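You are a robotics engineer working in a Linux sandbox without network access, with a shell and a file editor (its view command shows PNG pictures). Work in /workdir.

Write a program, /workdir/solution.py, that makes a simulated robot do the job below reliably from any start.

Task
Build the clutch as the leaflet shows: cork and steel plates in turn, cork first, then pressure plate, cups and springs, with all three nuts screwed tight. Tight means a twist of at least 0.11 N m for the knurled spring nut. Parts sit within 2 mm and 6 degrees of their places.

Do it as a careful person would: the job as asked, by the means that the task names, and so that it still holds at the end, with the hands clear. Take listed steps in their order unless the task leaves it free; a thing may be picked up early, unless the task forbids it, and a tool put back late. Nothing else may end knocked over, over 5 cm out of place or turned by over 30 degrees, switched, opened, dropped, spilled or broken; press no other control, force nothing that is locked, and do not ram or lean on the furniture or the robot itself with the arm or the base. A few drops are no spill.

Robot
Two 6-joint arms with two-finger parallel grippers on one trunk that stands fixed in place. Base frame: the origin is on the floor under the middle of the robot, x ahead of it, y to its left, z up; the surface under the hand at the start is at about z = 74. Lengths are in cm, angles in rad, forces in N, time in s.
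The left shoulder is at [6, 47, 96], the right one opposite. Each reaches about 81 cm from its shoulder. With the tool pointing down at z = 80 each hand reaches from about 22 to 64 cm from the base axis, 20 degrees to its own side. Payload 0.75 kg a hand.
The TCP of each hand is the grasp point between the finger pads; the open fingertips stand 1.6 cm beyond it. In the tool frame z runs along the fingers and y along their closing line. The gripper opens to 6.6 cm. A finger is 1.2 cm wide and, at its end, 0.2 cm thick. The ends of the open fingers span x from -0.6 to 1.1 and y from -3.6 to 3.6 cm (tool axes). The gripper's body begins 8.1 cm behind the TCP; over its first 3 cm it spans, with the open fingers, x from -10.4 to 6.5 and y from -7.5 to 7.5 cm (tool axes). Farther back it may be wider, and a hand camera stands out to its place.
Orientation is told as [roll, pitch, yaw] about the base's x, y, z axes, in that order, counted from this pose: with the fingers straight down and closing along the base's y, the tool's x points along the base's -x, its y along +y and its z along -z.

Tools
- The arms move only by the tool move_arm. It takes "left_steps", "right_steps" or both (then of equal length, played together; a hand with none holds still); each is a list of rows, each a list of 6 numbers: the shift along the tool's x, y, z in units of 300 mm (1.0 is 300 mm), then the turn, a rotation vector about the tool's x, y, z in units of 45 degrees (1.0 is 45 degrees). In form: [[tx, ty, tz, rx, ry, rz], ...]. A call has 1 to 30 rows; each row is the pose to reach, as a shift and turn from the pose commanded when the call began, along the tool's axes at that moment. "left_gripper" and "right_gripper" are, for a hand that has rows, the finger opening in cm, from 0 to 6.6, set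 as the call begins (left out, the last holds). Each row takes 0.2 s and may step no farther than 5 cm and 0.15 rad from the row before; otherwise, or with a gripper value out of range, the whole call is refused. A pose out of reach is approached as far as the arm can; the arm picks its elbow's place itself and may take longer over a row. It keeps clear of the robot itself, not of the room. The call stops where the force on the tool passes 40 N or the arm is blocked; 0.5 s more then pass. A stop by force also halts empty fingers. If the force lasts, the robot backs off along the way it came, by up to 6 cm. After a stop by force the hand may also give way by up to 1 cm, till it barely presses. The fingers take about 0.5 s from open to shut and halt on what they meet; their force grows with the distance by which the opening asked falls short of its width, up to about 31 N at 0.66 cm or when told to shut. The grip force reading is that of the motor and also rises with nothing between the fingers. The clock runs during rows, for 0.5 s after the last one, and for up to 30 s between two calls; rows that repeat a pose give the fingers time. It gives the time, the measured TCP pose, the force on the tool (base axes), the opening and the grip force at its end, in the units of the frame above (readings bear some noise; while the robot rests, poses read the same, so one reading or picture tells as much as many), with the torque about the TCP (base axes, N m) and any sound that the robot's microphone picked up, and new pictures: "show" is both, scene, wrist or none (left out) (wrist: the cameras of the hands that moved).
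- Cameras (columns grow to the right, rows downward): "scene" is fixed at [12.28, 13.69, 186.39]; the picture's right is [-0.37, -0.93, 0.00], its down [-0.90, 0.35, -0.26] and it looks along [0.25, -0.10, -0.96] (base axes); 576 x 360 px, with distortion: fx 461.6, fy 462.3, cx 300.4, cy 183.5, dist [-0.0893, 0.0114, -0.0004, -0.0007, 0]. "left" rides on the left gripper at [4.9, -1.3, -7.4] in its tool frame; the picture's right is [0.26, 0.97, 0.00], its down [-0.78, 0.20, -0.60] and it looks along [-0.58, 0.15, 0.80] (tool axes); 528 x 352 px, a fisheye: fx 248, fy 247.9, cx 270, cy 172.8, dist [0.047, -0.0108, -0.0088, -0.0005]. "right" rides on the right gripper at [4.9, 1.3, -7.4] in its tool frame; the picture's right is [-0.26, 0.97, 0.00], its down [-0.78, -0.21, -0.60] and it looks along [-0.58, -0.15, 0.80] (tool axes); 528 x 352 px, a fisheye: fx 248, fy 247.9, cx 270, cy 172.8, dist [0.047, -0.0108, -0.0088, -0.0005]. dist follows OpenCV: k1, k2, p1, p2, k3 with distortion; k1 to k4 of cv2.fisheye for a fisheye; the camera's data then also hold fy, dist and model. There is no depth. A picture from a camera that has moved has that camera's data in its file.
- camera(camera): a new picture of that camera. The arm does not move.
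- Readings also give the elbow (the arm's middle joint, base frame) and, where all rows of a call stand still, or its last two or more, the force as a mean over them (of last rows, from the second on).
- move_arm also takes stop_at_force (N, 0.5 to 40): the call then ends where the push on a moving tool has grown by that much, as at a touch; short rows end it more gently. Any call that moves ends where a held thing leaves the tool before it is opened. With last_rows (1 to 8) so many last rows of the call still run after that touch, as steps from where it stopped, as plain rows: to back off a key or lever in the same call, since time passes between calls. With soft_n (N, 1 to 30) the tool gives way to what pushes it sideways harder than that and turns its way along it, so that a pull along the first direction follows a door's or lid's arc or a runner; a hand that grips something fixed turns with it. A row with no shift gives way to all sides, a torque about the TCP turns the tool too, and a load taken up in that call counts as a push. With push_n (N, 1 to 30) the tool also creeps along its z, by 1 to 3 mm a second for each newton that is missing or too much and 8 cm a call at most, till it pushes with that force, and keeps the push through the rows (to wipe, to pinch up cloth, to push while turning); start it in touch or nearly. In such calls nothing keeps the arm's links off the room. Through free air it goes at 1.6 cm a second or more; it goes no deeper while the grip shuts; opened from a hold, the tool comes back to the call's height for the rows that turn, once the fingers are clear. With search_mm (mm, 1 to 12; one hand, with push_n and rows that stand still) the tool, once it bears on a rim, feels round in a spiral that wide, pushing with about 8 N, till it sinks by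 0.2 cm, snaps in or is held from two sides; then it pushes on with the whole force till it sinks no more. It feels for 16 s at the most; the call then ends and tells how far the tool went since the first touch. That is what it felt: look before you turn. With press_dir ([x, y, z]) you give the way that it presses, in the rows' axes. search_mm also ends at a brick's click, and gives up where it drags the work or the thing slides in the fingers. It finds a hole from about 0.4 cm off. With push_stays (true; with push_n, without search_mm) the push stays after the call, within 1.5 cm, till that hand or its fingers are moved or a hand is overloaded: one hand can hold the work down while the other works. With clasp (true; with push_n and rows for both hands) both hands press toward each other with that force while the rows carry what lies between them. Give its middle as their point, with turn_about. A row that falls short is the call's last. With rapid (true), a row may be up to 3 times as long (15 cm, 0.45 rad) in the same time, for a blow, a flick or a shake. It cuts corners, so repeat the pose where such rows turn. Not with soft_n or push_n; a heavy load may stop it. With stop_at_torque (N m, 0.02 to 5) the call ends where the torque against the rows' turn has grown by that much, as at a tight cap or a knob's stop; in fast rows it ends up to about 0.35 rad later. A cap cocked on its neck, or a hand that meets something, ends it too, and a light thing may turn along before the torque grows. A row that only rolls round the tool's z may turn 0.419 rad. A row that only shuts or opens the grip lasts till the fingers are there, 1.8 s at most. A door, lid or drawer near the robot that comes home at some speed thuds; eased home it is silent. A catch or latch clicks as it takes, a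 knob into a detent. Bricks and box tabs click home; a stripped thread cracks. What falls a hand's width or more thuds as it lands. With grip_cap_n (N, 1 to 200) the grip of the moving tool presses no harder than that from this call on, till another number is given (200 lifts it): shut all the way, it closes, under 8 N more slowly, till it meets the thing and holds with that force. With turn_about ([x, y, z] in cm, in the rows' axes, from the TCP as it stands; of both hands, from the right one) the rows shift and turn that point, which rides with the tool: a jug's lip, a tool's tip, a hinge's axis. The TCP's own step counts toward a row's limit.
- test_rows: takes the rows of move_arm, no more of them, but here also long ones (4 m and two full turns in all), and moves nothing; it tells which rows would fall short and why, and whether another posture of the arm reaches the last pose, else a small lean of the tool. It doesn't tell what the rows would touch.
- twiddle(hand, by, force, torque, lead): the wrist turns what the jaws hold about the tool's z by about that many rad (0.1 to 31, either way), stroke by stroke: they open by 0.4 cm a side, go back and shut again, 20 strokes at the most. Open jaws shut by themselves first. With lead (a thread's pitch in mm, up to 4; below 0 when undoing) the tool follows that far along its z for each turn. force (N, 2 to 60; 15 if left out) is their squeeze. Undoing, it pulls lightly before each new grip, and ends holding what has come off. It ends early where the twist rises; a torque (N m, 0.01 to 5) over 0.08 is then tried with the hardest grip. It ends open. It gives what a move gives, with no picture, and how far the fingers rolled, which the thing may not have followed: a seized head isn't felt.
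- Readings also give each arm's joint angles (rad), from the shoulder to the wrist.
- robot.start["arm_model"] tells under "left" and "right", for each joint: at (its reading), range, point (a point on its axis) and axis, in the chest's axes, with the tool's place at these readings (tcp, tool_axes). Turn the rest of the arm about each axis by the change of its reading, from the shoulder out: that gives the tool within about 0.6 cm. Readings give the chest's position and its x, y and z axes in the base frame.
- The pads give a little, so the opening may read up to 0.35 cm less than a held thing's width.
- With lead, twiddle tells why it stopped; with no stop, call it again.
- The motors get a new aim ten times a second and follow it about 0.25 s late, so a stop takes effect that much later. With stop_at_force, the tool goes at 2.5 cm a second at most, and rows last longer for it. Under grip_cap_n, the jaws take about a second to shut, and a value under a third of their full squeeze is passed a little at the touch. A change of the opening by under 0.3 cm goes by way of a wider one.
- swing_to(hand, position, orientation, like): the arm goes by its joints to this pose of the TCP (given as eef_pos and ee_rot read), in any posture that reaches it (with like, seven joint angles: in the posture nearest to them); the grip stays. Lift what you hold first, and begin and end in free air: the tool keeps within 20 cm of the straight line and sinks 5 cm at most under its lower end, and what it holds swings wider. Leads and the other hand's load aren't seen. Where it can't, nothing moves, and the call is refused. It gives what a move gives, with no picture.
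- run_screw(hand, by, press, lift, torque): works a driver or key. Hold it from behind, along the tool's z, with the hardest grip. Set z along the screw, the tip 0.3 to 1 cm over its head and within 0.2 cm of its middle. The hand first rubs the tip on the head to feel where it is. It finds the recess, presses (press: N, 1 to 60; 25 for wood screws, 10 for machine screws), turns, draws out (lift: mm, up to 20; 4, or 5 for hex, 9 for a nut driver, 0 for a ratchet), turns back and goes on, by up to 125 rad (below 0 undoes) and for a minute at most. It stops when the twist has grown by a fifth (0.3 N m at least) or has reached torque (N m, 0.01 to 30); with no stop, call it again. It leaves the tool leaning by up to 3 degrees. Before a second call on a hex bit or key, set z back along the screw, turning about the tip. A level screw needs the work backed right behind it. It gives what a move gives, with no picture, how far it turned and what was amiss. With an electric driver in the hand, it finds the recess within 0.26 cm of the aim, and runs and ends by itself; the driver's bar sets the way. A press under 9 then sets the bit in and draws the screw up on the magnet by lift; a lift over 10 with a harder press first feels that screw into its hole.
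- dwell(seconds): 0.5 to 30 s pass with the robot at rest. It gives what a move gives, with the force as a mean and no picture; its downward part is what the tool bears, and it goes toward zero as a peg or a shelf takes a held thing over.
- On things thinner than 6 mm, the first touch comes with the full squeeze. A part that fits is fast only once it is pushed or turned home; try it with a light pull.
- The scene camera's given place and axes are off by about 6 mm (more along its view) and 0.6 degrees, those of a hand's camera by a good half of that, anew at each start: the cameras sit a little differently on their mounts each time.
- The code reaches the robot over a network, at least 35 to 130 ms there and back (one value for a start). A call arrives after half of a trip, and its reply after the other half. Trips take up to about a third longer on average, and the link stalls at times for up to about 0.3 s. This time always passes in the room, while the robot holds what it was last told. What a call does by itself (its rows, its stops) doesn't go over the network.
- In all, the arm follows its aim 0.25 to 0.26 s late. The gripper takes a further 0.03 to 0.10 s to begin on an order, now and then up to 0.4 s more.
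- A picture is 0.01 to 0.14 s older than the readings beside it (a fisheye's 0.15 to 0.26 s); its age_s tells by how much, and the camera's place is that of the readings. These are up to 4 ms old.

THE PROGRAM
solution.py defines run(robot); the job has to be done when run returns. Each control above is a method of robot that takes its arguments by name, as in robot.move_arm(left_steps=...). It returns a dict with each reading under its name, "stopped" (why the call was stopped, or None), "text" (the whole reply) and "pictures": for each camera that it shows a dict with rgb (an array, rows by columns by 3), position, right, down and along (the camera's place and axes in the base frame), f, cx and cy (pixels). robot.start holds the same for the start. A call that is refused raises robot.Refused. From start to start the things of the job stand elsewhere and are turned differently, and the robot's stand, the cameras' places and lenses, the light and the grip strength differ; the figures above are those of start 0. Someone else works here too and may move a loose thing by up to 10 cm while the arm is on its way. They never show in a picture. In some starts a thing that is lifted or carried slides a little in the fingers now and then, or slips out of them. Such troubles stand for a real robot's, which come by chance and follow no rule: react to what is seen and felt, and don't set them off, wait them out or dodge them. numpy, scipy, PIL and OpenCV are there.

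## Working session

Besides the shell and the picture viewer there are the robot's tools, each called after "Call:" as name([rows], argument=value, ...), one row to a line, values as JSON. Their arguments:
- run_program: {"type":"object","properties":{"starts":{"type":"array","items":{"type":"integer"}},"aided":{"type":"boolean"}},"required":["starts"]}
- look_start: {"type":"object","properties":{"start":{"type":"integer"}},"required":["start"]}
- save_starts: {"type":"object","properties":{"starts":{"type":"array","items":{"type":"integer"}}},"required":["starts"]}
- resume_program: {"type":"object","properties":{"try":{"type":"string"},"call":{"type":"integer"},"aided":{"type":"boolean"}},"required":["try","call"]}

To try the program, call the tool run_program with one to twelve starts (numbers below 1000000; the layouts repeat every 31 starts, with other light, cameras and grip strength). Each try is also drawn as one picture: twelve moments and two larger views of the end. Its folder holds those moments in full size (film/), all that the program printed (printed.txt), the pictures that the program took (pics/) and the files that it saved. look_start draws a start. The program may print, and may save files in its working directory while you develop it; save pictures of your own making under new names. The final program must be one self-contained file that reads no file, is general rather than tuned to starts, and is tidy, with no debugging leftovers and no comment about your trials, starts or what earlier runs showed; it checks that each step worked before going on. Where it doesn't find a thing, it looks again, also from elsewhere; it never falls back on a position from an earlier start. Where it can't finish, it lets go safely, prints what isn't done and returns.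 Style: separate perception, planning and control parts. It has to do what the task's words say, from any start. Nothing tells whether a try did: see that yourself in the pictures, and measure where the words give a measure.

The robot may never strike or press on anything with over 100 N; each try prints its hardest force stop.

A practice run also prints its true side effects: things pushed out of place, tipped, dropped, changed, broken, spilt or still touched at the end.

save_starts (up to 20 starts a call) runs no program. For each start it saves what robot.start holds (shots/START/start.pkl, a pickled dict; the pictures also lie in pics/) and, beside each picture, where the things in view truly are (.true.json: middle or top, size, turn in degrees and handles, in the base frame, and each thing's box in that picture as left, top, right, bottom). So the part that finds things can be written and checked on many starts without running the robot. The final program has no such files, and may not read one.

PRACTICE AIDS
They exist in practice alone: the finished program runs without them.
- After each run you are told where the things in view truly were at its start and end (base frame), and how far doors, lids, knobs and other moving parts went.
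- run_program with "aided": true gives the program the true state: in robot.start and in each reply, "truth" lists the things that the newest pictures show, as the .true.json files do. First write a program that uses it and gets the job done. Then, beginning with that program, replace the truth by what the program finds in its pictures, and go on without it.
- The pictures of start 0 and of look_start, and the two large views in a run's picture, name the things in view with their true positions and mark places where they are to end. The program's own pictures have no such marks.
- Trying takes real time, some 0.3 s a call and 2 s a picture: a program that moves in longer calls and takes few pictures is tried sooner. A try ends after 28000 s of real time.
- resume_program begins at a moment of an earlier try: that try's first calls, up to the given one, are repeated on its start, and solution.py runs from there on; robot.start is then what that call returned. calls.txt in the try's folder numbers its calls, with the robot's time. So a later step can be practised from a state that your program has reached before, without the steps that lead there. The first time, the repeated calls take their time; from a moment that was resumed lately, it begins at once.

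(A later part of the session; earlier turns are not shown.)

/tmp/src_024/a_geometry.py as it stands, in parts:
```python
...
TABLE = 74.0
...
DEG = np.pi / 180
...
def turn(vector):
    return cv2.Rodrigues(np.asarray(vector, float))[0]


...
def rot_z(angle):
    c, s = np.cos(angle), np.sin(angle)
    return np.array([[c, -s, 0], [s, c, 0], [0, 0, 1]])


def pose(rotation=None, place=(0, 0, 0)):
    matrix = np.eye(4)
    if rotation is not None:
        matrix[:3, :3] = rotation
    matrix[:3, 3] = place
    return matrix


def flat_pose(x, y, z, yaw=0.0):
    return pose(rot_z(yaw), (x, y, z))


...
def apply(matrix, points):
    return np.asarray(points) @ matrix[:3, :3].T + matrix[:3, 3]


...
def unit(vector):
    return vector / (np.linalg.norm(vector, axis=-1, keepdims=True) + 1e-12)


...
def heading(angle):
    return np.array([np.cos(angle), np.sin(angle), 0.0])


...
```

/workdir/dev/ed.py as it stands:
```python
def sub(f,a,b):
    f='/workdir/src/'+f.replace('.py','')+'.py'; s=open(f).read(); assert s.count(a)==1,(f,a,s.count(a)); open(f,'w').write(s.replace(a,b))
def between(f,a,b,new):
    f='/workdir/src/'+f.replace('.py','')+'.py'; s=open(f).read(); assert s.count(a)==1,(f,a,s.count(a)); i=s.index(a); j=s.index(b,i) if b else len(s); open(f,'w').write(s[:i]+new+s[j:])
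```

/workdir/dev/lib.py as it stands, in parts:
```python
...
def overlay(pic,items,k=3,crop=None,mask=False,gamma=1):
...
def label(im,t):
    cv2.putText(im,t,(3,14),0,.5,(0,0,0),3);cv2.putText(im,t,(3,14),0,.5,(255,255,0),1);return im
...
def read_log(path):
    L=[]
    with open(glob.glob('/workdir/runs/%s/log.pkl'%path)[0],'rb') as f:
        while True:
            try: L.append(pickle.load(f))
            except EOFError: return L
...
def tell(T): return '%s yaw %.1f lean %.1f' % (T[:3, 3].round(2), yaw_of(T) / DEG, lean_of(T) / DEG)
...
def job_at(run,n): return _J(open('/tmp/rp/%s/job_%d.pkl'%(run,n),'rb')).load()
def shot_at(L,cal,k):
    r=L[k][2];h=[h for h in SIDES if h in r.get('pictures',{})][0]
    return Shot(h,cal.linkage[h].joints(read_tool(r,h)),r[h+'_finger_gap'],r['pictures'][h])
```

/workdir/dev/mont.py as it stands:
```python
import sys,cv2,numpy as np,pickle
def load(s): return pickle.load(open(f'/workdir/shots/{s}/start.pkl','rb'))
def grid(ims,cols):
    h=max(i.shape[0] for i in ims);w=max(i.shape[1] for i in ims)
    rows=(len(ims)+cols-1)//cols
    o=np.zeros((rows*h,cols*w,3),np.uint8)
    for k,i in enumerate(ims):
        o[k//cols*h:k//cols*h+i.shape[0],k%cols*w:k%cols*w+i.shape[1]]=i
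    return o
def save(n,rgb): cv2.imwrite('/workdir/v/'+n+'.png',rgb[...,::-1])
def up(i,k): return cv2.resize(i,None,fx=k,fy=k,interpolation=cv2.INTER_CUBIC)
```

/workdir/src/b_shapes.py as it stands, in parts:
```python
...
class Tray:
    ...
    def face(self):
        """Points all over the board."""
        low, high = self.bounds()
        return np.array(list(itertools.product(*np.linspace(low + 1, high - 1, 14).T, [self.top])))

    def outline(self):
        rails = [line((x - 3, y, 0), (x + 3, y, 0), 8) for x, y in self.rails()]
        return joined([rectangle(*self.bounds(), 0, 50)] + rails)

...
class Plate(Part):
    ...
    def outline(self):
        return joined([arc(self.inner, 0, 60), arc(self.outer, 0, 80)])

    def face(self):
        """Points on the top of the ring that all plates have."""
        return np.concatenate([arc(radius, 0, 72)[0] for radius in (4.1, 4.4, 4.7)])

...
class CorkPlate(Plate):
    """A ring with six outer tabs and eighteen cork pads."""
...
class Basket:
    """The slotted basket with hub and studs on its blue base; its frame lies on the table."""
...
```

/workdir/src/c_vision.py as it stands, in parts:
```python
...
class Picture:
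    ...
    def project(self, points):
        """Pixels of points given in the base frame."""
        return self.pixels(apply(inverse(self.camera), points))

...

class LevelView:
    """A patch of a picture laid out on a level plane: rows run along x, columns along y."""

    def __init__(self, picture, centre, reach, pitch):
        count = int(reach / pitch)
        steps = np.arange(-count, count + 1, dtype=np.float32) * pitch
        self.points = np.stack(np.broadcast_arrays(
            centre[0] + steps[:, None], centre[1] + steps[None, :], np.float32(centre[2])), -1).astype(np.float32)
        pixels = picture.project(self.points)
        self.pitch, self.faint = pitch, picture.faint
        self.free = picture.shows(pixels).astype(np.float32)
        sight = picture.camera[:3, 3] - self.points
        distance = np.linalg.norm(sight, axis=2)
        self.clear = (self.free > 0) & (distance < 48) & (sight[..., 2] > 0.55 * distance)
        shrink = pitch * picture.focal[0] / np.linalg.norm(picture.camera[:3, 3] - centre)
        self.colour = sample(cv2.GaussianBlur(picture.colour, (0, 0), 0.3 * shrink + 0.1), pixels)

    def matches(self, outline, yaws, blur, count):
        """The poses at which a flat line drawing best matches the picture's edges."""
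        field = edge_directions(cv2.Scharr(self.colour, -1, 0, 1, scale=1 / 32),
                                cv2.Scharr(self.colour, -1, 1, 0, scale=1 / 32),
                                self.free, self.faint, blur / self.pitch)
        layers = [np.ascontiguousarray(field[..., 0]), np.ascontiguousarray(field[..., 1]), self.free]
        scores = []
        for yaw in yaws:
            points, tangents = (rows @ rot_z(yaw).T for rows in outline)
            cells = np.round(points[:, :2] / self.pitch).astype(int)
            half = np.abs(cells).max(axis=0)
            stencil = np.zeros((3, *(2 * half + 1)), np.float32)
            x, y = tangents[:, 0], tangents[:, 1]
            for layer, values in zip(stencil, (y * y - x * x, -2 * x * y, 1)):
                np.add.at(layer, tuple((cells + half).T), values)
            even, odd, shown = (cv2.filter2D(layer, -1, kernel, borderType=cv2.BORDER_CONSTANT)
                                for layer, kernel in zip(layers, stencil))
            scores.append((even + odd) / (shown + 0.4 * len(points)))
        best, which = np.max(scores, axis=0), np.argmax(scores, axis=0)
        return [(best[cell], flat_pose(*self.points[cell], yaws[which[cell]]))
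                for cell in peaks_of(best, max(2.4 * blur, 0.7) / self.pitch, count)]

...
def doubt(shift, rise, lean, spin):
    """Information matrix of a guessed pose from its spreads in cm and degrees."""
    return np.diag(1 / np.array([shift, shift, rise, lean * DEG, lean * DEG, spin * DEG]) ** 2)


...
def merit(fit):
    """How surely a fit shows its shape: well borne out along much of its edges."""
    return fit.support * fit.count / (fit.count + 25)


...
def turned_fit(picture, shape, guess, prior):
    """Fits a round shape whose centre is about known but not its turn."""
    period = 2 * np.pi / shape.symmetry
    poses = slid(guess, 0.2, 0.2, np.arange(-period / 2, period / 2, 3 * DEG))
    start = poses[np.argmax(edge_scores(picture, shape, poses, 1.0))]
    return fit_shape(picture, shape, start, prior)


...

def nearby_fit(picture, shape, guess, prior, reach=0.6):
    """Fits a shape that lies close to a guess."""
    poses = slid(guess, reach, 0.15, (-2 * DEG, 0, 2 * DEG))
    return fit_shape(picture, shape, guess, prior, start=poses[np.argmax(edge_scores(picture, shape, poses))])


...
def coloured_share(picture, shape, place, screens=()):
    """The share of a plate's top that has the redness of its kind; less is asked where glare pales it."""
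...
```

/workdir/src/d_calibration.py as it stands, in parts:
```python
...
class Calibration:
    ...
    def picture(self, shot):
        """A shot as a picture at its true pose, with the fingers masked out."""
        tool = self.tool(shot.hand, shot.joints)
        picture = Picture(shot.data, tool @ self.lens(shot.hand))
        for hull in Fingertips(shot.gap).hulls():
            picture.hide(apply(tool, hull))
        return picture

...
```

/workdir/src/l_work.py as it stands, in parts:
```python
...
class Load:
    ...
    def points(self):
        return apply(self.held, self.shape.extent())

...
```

```bash
cd /workdir; cat src/a_geometry.py | sed -n 1,130p; cd dev; (python3 rp.py 029_start111 114 120 > /tmp/rp111.txt 2>&1; python3 rp.py 029_start110 60 70 > /tmp/rp110.txt 2>&1) & sleep 1; grep -v "edge" ../runs/029_start110/notes.txt | cut -c1-200 | head -120
```

```text
import itertools
from collections import namedtuple
from contextlib import suppress

import cv2
import numpy as np
from scipy.spatial.transform import Rotation

cv2.setNumThreads(1)

TABLE = 74.0
UP = np.array([0.0, 0.0, 1.0])
DOWNWARD = np.diag([-1.0, 1.0, -1.0])
DEG = np.pi / 180
SIDES = {"left": 1, "right": -1}


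class Setback(Exception):
    """A step did not work out, and can be tried again."""


class Slip(Setback):
    """What the fingers held has left them."""


class Impasse(Exception):
    """The job cannot go on."""


def first(option):
    return option[0]


# --------------------------------------------------------------------------
# Geometry: poses are 4 x 4 matrices, lengths are in cm
# --------------------------------------------------------------------------

def turn(vector):
    return cv2.Rodrigues(np.asarray(vector, float))[0]


def turn_vector(rotation):
    return Rotation.from_matrix(rotation).as_rotvec()


def rot_x(angle):
    c, s = np.cos(angle), np.sin(angle)
    return np.array([[1, 0, 0], [0, c, -s], [0, s, c]])


def rot_y(angle):
    c, s = np.cos(angle), np.sin(angle)
    return np.array([[c, 0, s], [0, 1, 0], [-s, 0, c]])


def rot_z(angle):
    c, s = np.cos(angle), np.sin(angle)
    return np.array([[c, -s, 0], [s, c, 0], [0, 0, 1]])


def pose(rotation=None, place=(0, 0, 0)):
    matrix = np.eye(4)
    if rotation is not None:
        matrix[:3, :3] = rotation
    matrix[:3, 3] = place
    return matrix


def flat_pose(x, y, z, yaw=0.0):
    return pose(rot_z(yaw), (x, y, z))


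def inverse(matrix):
    return pose(matrix[:3, :3].T, -matrix[:3, :3].T @ matrix[:3, 3])


def apply(matrix, points):
    return np.asarray(points) @ matrix[:3, :3].T + matrix[:3, 3]


def step_pose(step):
    """The pose of a shift and a rotation vector."""
    return pose(turn(step[3:]), step[:3])


def step_between(start, end):
    """Shift and rotation vector from one pose to another, in the first one's axes."""
    change = inverse(start) @ end
    return np.r_[change[:3, 3], turn_vector(change[:3, :3])]


def blend(start, end, share):
    return start @ step_pose(share * step_between(start, end))


def shifted(matrix, shift):
    return pose(matrix[:3, :3], matrix[:3, 3] + shift)


def raised(matrix, height):
    return shifted(matrix, height * UP)


def rolled(tool, pivot, angle):
    """A pose turned about a line along its z through a point of its own frame."""
    return tool @ pose(rot_z(angle), pivot - rot_z(angle) @ pivot)


def swivelled(tool, pivot, angle):
    """A pose turned clockwise about the vertical through a point of its own frame."""
    centre = apply(tool, pivot)
    return pose(rot_z(-angle), centre - rot_z(-angle) @ centre) @ tool


def yaw_of(matrix):
    return np.arctan2(matrix[1, 0] - matrix[0, 1], matrix[0, 0] + matrix[1, 1])


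def lean_of(matrix):
    """Angle between a pose's z axis and the vertical."""
    return np.arccos(np.clip(matrix[2, 2], -1, 1))


def wrap(angle, period=2 * np.pi):
    return (angle + period / 2) % period - period / 2


def unit(vector):
    return vector / (np.linalg.norm(vector, axis=-1, keepdims=True) + 1e-12)

[0] mount left [ 0.1   0.09 -0.27] 0.84
[0] mount right [-0.15  0.04  0.21] 0.81
[6] basket [55.8  -1.19 74.02] yaw -93.9 lean 0.5 0.4977925606882009
[7] leaflet [18.34  6.59  0.3 ] yaw -5.5 lean 0.2 0.7098191609173178
[24] suspect pressure plate 0.63 [ 61.27 -41.94  75.35] yaw 16.0 lean 2.9
[24] suspect steel plate 0.20 [ 47.49 -40.77  76.5 ] yaw 1.3 lean 0.0
[25] identify steel plate [ 47.65 -40.68  75.83] yaw 6.0 lean 1.3 0.22 282 ('TRUE', [47.7, -40.1, 76.4], -83.0, 0)
[25]    colour 1.00
[25] suspect steel plate 0.20 [ 47.16 -26.97  76.5 ] yaw 1.3 lean 0.0
[26] identify steel plate [ 47.45 -26.9   76.09] yaw 1.1 lean 1.6 0.15 282 ('TRUE', [47.2, -26.3, 76.4], -102.0, 0)
[26]    colour 1.00
[26] suspect steel plate 0.20 [ 60.76 -26.65  76.5 ] yaw 1.3 lean 0.0
[27] identify steel plate [ 59.99 -27.78  76.98] yaw 2.1 lean 0.3 0.05 282 ('TRUE', [61.3, -39.6, 76.4], -108.0, 0)
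[27]    colour 1.00
[27] suspect cork plate 0.69 [47.32 22.18 76.52] yaw -21.4 lean 0.5
[27] suspect cork plate 0.68 [61.04 35.91 76.57] yaw -15.5 lean 2.4
[27] suspect cork plate 0.63 [47.33 36.03 76.44] yaw 23.4 lean 0.8
[27] suspect cork plate 0.63 [60.94 22.09 76.59] yaw -9.3 lean 0.1
[27] suspect spring cup 0.26 [36.63 23.63 75.4 ] yaw 0.0 lean 0.0
[29] identify spring cup [36.55 23.44 75.01] yaw 0.0 lean 0.0 0.66 67 ('TRUE', [36.0, 23.9, 75.0], -142.0, 0)
[29]    there spring cup 0.66 0.48 0.88
[29] suspect spring cup 0.20 [43.38  6.63 75.4 ] yaw 0.0 lean 0.0
[30] identify spring cup [43.6   6.88 74.9 ] yaw -90.8 lean 82.0 0.51 64 ('TRUE', [43.1, 7.4, 74.9], -174.0, 82)
[30]    there spring cup 0.51 0.29 0.93
[32] identify spring cup [43.53  6.88 74.89] yaw -89.9 lean 82.3 0.53 62 ('TRUE', [43.1, 7.4, 74.9], -174.0, 82)
[32]    there spring cup 0.53 0.42 0.97
[32] identify spring cup [43.52  6.83 74.83] yaw -89.5 lean 81.8 0.50 64 ('TRUE', [43.1, 7.4, 74.9], -174.0, 82)
[32]    there spring cup 0.50 0.35 0.98
[32] suspect spring cup 0.19 [67.38  7.88 75.4 ] yaw 0.0 lean 0.0
[33] identify spring cup [67.08  7.94 75.03] yaw 0.0 lean 0.3 0.70 80 ('TRUE', [66.6, 8.6, 75.0], 34.0, 0)
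[33]    there spring cup 0.70 0.59 0.84
[33] suspect nut 0.23 [36.63 -0.87 75.4 ] yaw 0.0 lean 0.0
[34] identify nut [36.71 -0.79 74.8 ] yaw 0.0 lean 0.2 0.63 92 ('TRUE', [38.0, -28.3, 74.8], 102.0, 0)
[34]    there nut 0.63 0.46 0.96
[34] suspect nut 0.21 [42.63 -8.37 75.4 ] yaw 0.0 lean 0.0
[36] identify nut [42.47 -8.33 74.84] yaw 0.0 lean 0.1 0.47 92 ('TRUE', [38.0, -28.3, 74.8], 102.0, 0)
[36]    there nut 0.47 0.42 0.71
[36] suspect nut 0.12 [ 38.13 -28.62  75.4 ] yaw 0.0 lean 0.0
[37] identify nut [ 37.95 -28.85  74.85] yaw 0.0 lean 0.2 0.39 90 ('TRUE', [38.0, -28.3, 74.8], 102.0, 0)
[37]    there nut 0.39 0.29 0.49
[37] suspect spring 0.40 [69.88 34.88 75.4 ] yaw 0.0 lean 0.0
[39] identify spring [69.88 34.95 75.45] yaw -0.0 lean 0.3 0.61 100 ('TRUE', [69.1, 35.6, 75.5], 174.0, 0)
[39]    there spring 0.61 0.54 0.73
[39] suspect spring 0.39 [42.63 -1.12 75.4 ] yaw 0.0 lean 0.0
[40] identify spring [42.57 -0.94 75.45] yaw -0.0 lean 0.2 0.60 100 ('TRUE', [42.1, -0.4, 75.5], -147.0, 0)
[40]    there spring 0.60 0.52 0.96
[40] suspect spring 0.36 [41.88 -5.37 75.4 ] yaw 0.0 lean 0.0
[41] identify spring [41.84 -5.2  75.49] yaw -0.0 lean 0.1 0.59 100 ('TRUE', [41.4, -4.6, 75.5], 7.0, 0)
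[41]    there spring 0.59 0.49 0.87
[41] STOCK [('steel plate', 3)]
[41] SEAT cork plate sim 166 real 278
[41] MOVE cork plate 1.77 left 30 True [60.94 22.09 76.59] yaw -9.3 lean 0.1
[42] sight cork plate [60.89 22.05 76.62] yaw -9.3 lean 0.1 0.70 268 [-0.05 -0.04  0.03] ('TRUE', [60.3, 22.7, 76.5], -69.0, 0)
[42]    colour 1.00
[43] sight cork plate [60.91 22.08 76.67] yaw -9.4 lean 0.1 0.65 232 [0.02 0.04 0.04] ('TRUE', [60.3, 22.7, 76.5], -69.0, 0)
[43]    colour 1.00
[46] gap 1.71 of 1.8099999999999996 [ 0.04  0.06 -0.08  0.  ]
[47] held [-0.01 -0.03 -0.04 -0.27 -0.32 -0.56] 0.59 198 gap 1.71 [60.75 22.12 81.04] yaw 170.9 lean 0.2 ('TRUE', [60.1, 22.7, 80.9], -69.0, 0)
[48] held [ 0.02 -0.01 -0.   -0.01 -0.05  0.06] 0.60 198 gap 1.71 [56.09 -1.04 85.83] yaw -153.4 lean 0.5 ('TRUE', [55.6, -0.4, 85.6], -33.0, 1)
[48]   basket 0.56 300 [56.   -1.26 73.97] yaw -93.9 lean 0.2 ('TRUE', [55.4, -0.6, 78.3], -94.0, 0)
[48]   in basket [-0.2   0.05 11.86] yaw -59.5 lean 0.6
[50] held [ 0.   -0.   -0.01  0.   -0.02  0.03] 0.59 198 gap 1.71 [56.   -1.21 83.4 ] yaw -153.9 lean 0.3 ('TRUE', [55.6, -0.6, 83.2], -33.0, 0)
[50]   basket 0.47 325 [55.91 -1.18 73.95] yaw -93.8 lean 0.9 ('TRUE', [55.4, -0.6, 78.3], -94.0, 0)
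[50]   in basket [-0.02 -0.03  9.45] yaw -60.0 lean 0.6
[50] lined [ 0.03 -0.03  0.14  0.  ]
[51] held [-0.   -0.    0.    0.13  0.05 -0.05] 0.58 197 gap 1.71 [56.08 -1.15 81.31] yaw -153.7 lean 0.4 ('TRUE', [55.6, -0.5, 81.1], -33.0, 0)
[51]   basket 0.48 243 [55.85 -1.14 73.97] yaw -94.0 lean 1.4 ('TRUE', [55.4, -0.6, 78.3], -94.0, 0)
[51]   in basket [-0.06  0.07  7.34] yaw -59.7 lean 1.0
[51] lined [-0.07 -0.06  0.25 -0.  ]
[55] lowered [ 0.05  0.02 -0.09  0.  ]
[56] opened 2.46 from 1.71
[57] STOPPED stopped in row 4 (left hand): the held thing left the tool; the commanded pose is now the measured one
[57] SETBACK a part slipped out of the fingers
[59]   basket 0.52 526 [55.89 -1.23 73.94] yaw -94.0 lean 0.8 ('TRUE', [55.4, -0.6, 78.3], -93.0, 0)
[59]   seat fits [0.55 0.22 0.17 0.2  0.22 0.22 0.21 0.21 0.21 0.17 0.19 0.23 0.2  0.2  0.2  0.23]
[59]   seat fit [-0.04 -0.05  4.44] yaw -0.2 lean 0.7 0.62 194
[59]    colour 0.68
[59] LAID cork plate hang -0.01 [-0.04 -0.05  4.44] yaw -0.2 lean 0.7 want [0.  0.  4.5] yaw 0.0 lean 0.0 ('TRUE', [55.5, -0.6, 78.3], -34.0, 0) ('TRUE', [55.4, -0.6, 78.3], -93.0, 0)
[59] SEAT steel plate sim 196 real 336
[59] ASIDE pressure plate 2.00 right
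[61] sight pressure plate [ 60.75 -41.43  76.47] yaw 17.5 lean 1.0 0.54 135 [-0.52  0.51  1.12] ('TRUE', [60.8, -40.8, 77.3], -72.0, 0)
[61]    colour 0.68
[62] sight pressure plate [ 60.72 -41.43  76.57] yaw 17.4 lean 0.4 0.61 140 [-0.03  0.    0.1 ] ('TRUE', [60.8, -40.8, 77.3], -72.0, 0)
[62]    colour 0.72
[68] gap 1.16 of 1.2 [-0.1  -0.09 -0.07 -0.  ]
[69] held [ 0.08 -0.01 -0.06  0.56  0.97 -0.36] 0.56 119 gap 1.16 [ 60.68 -41.37  81.09] yaw -102.4 lean 1.1 ('TRUE', [60.7, -40.7, 81.7], -72.0, 0)
[70] held [-0.01 -0.01  0.05 -0.16 -0.31  0.13] 0.67 119 gap 1.16 [ 47.75 -40.68  81.54] yaw 1.4 lean 0.6 ('TRUE', [47.7, -40.2, 82.3], 31.0, 2)
[73] put miss [0.23 0.05 0.12 0.  ]
[74] opened 1.69 from 1.16
[75] sight pressure plate [ 47.27 -40.84  76.39] yaw 1.1 lean 0.4 0.77 142 [ 0.01 -0.02 -0.29] ('TRUE', [47.3, -40.3, 77.3], 31.0, 0)
[75]    colour 1.00
[78] suspect steel plate 0.27 [ 81.68 -25.31  76.59] yaw 14.8 lean 6.8
[79] identify steel plate [ 82.42 -24.61  76.95] yaw 10.1 lean 8.3 0.25 282 ('TRUE', [61.3, -39.6, 76.4], -108.0, 0)
[79]    colour 0.39
[79] suspect steel plate 0.26 [ 86.91 -67.93  76.78] yaw -12.1 lean 7.6
[80] identify steel plate [ 91.98 -71.02  76.44] yaw -0.7 lean 3.1 0.20 282 ('TRUE', [61.3, -39.6, 76.4], -108.0, 0)
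[80]    colour 0.88
[80] suspect steel plate 0.20 [ 61.08 -40.45  76.5 ] yaw 1.3 lean 0.0
[81] identify steel plate [ 62.3  -41.41  77.02] yaw 1.6 lean 2.5 0.09 282 ('TRUE', [61.3, -39.6, 76.4], -108.0, 0)
[81]    colour 1.00
[81] suspect steel plate 0.10 [ 47.16 -26.97  76.5 ] yaw 1.3 lean 0.0
[82] identify steel plate [ 47.41 -26.71  76.08] yaw 5.0 lean 0.9 0.14 282 ('TRUE', [47.2, -26.3, 76.4], -102.0, 0)
[82]    colour 1.00
[82] suspect steel plate 0.10 [ 60.76 -26.65  76.5 ] yaw 1.3 lean 0.0
[83] identify steel plate [ 64.21 -32.53  76.38] yaw 1.2 lean 2.5 0.13 183 ('TRUE', [61.3, -39.6, 76.4], -108.0, 0)
[83]    colour 0.96
[91] suspect steel plate 0.33 [ 43.37 -60.67  76.64] yaw 14.0 lean 4.7
[92] identify steel plate [ 41.14 -68.51  76.71] yaw -37.7 lean 4.2 0.17 222 ('TRUE', [47.7, -40.1, 76.4], -83.0, 0)
[92]    colour 0.63
[92] suspect steel plate 0.33 [ 46.55 -25.84  74.84] yaw 17.7 lean 2.5
[93] identify steel plate [ 47.61 -26.19  74.35] yaw 14.8 lean 5.9 0.10 282 ('TRUE', [47.2, -26.3, 76.4], -102.0, 0)
[93]    colour 1.00
[93] suspect steel plate 0.30 [63.56 10.37 76.45] yaw -17.9 lean 11.2
[95] identify steel plate [59.16  2.79 75.95] yaw 9.4 lean 1.7 0.20 215 ('TRUE', [47.2, -26.3, 76.4], -102.0, 0)
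[95]    colour 0.92
[95] suspect steel plate 0.29 [ 88.44 -63.97  76.32] yaw -27.1 lean 17.1
[97] identify steel plate [ 93.3  -71.41  75.86] yaw 8.0 lean 4.8 0.26 282 ('TRUE', [61.3, -39.6, 76.4], -108.0, 0)
[97]    colour 0.93
[97] suspect steel plate 0.27 [63.28 -0.66 74.6 ] yaw -7.6 lean 3.8
[98] identify steel plate [55.94  1.99 75.28] yaw 1.4 lean 7.4 0.30 282 ('TRUE', [47.2, -26.3, 76.4], -102.0, 0)
```

```bash
cd /workdir/dev; cat > e1.py <<'E'
from ed import *
sub('c_vision','''    """A patch of a picture laid out on a level plane: rows run along x, columns along y."""

    def __init__(self, picture, centre, reach, pitch):
        count = int(reach / pitch)
        steps = np.arange(-count, count + 1, dtype=np.float32) * pitch
        self.points = np.stack(np.broadcast_arrays(
            centre[0] + steps[:, None], centre[1] + steps[None, :], np.float32(centre[2])), -1).astype(np.float32)
        pixels = picture.project(self.points)
        self.pitch, self.faint = pitch, picture.faint
''','''    """A patch of a picture laid out on a plane, level unless axes are given: rows run along x, columns along y."""

    def __init__(self, picture, centre, reach, pitch, axes=np.eye(3)):
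        count = int(reach / pitch)
        steps = np.arange(-count, count + 1) * pitch
        self.points = (centre + steps[:, None, None] * axes[:, 0] + steps[:, None] * axes[:, 1]).astype(np.float32)
        pixels = picture.project(self.points)
        self.axes, self.pitch, self.faint = axes, pitch, picture.faint
''')
sub('c_vision','flat_pose(*self.points[cell], yaws[which[cell]]))','pose(self.axes @ rot_z(yaws[which[cell]]), self.points[cell]))')
sub('c_vision','''def nearby_fit(''','''def find_leaning_plates(picture, shape, centre, reach, count):
    """Fits of a kind of plate that leans in any way within reach of a point."""
    sight, matches, starts = unit(picture.camera[:3, 3] - centre), [], []
    leanings = [turn(lean * heading(bearing)) for lean in np.arange(12, 70, 13) * DEG
                for bearing in np.linspace(0, 2 * np.pi, int(27 * np.sin(lean)), endpoint=False)]
    for axes in (axes for axes in leanings if axes[:, 2] @ sight > 0.55):
        span = 4 + 0.7 * reach * np.hypot(*axes[:2, 2])
        for offset in np.arange(-span, span + 0.1, 2.0):
            view = FlatView(picture, centre + offset * axes[:, 2], reach + 3, 0.25, axes)
            matches += view.matches(shape.outline(), [0.0], 0.22, 2)
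    for _, place in sorted(matches, key=first, reverse=True)[:40 * count]:
        if (len(starts) < count and TABLE < apply(place, shape.face())[:, 2].min() + 0.7 < TABLE + Basket.stud_top + 1
                and coloured_share(picture, shape, place) > 0.4
                and all(np.linalg.norm(place[:3, 2:] - other[:3, 2:], axis=0) @ (4, 1) > 2.5 for other in starts)):
            starts.append(place)
    prior = doubt(0.6, 1.0, 8, 4)
    return [turned_fit(picture, shape, turned_fit(picture, shape, start, prior).pose, prior) for start in starts]


def nearby_fit(''')
E
python3 e1.py; sed -i 's/LevelView/FlatView/g' ../src/*.py; sleep 120; cat /tmp/rp111.txt; ls /tmp/rp/029_start111
```

```text
Setback: a part slipped out of the fingers
Setback: a part slipped out of the fingers
saved 114
Setback: no cork plate is in its place
saved 120
job_114.pkl
job_120.pkl
log.pkl
notes.txt
```

```bash
cd /workdir/dev; cat > y1.py <<'E'
from lib import *
import time
run='029_start111';J=job_at(run,114);L=read_log(run);sc=J.scene;cal=sc.calibration
ims=[]
for k in (112,113,114,115,116,117):
    pic=cal.picture(shot_at(L,cal,k));t=time.time()
    F=find_leaning_plates(pic,CorkPlate(),np.array([52,27,79.]),10,5)
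    print(k,'%.1fs'%(time.time()-t))
    for f in F: print('   ',tell(f.pose),'%.2f %d col %.2f'%(merit(f),f.count,coloured_share(pic,CorkPlate(),f.pose)),f.pose[:3,2])
    ims.append(label(overlay(pic,[(CorkPlate(),max(F,key=merit).pose)] if F else [(Basket(),sc.basket.pose)],2,(260,200)),str(k)))
save('a',grid(ims,3))
E
python3 y1.py
```

```text
112 6.8s
113 6.5s
114 6.1s
    [54.59 27.17 79.59] yaw -29.5 lean 25.7 0.28 288 col 0.97 [-0.37 -0.22  0.9 ]
    [55.13 27.75 79.66] yaw -25.6 lean 48.2 0.51 288 col 1.00 [0.42 0.62 0.67]
115 5.7s
116 5.5s
117 6.2s
    [55.16 27.73 79.69] yaw -25.5 lean 48.3 0.54 260 col 1.00 [0.42 0.61 0.67]
```

View /workdir/v/a.png

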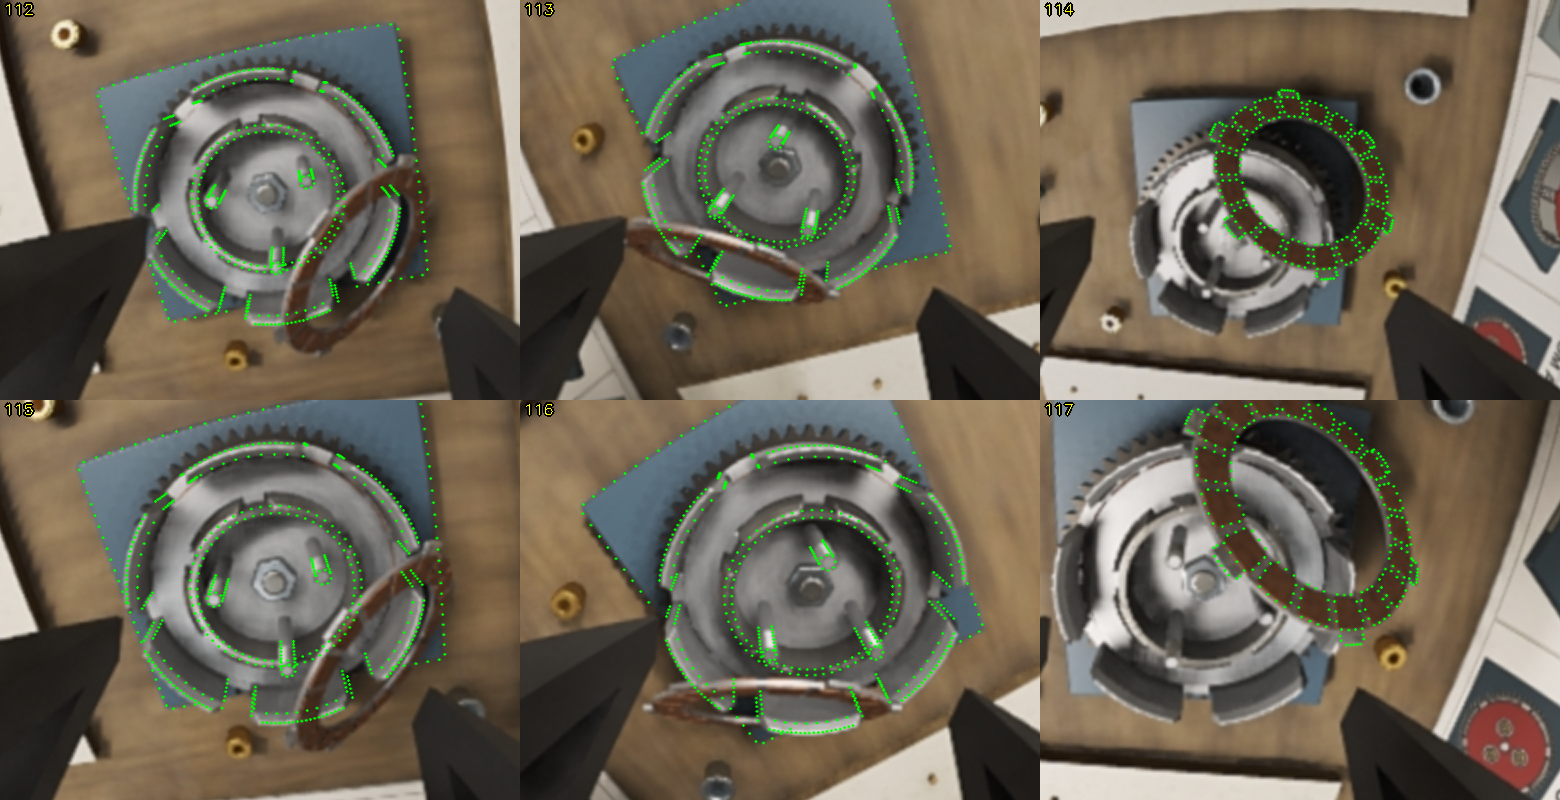

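```bash
cd /workdir/dev; cat /tmp/rp110.txt; python3 - <<'E'
from lib import *
L=read_log('029_start110');ims=[]
for k in (25,26,27,61,62,81,82,93,75):
    d=[v for c,v in L[k][2]['pictures'].items() if c!='scene'][0]['rgb']
    im=(255*(d/255.)**3).astype(np.uint8)
    ims.append(label(im,str(k)))
save('a',grid(ims,3))
E
```

```text
Setback: a part slipped out of the fingers
saved 60
saved 70
```

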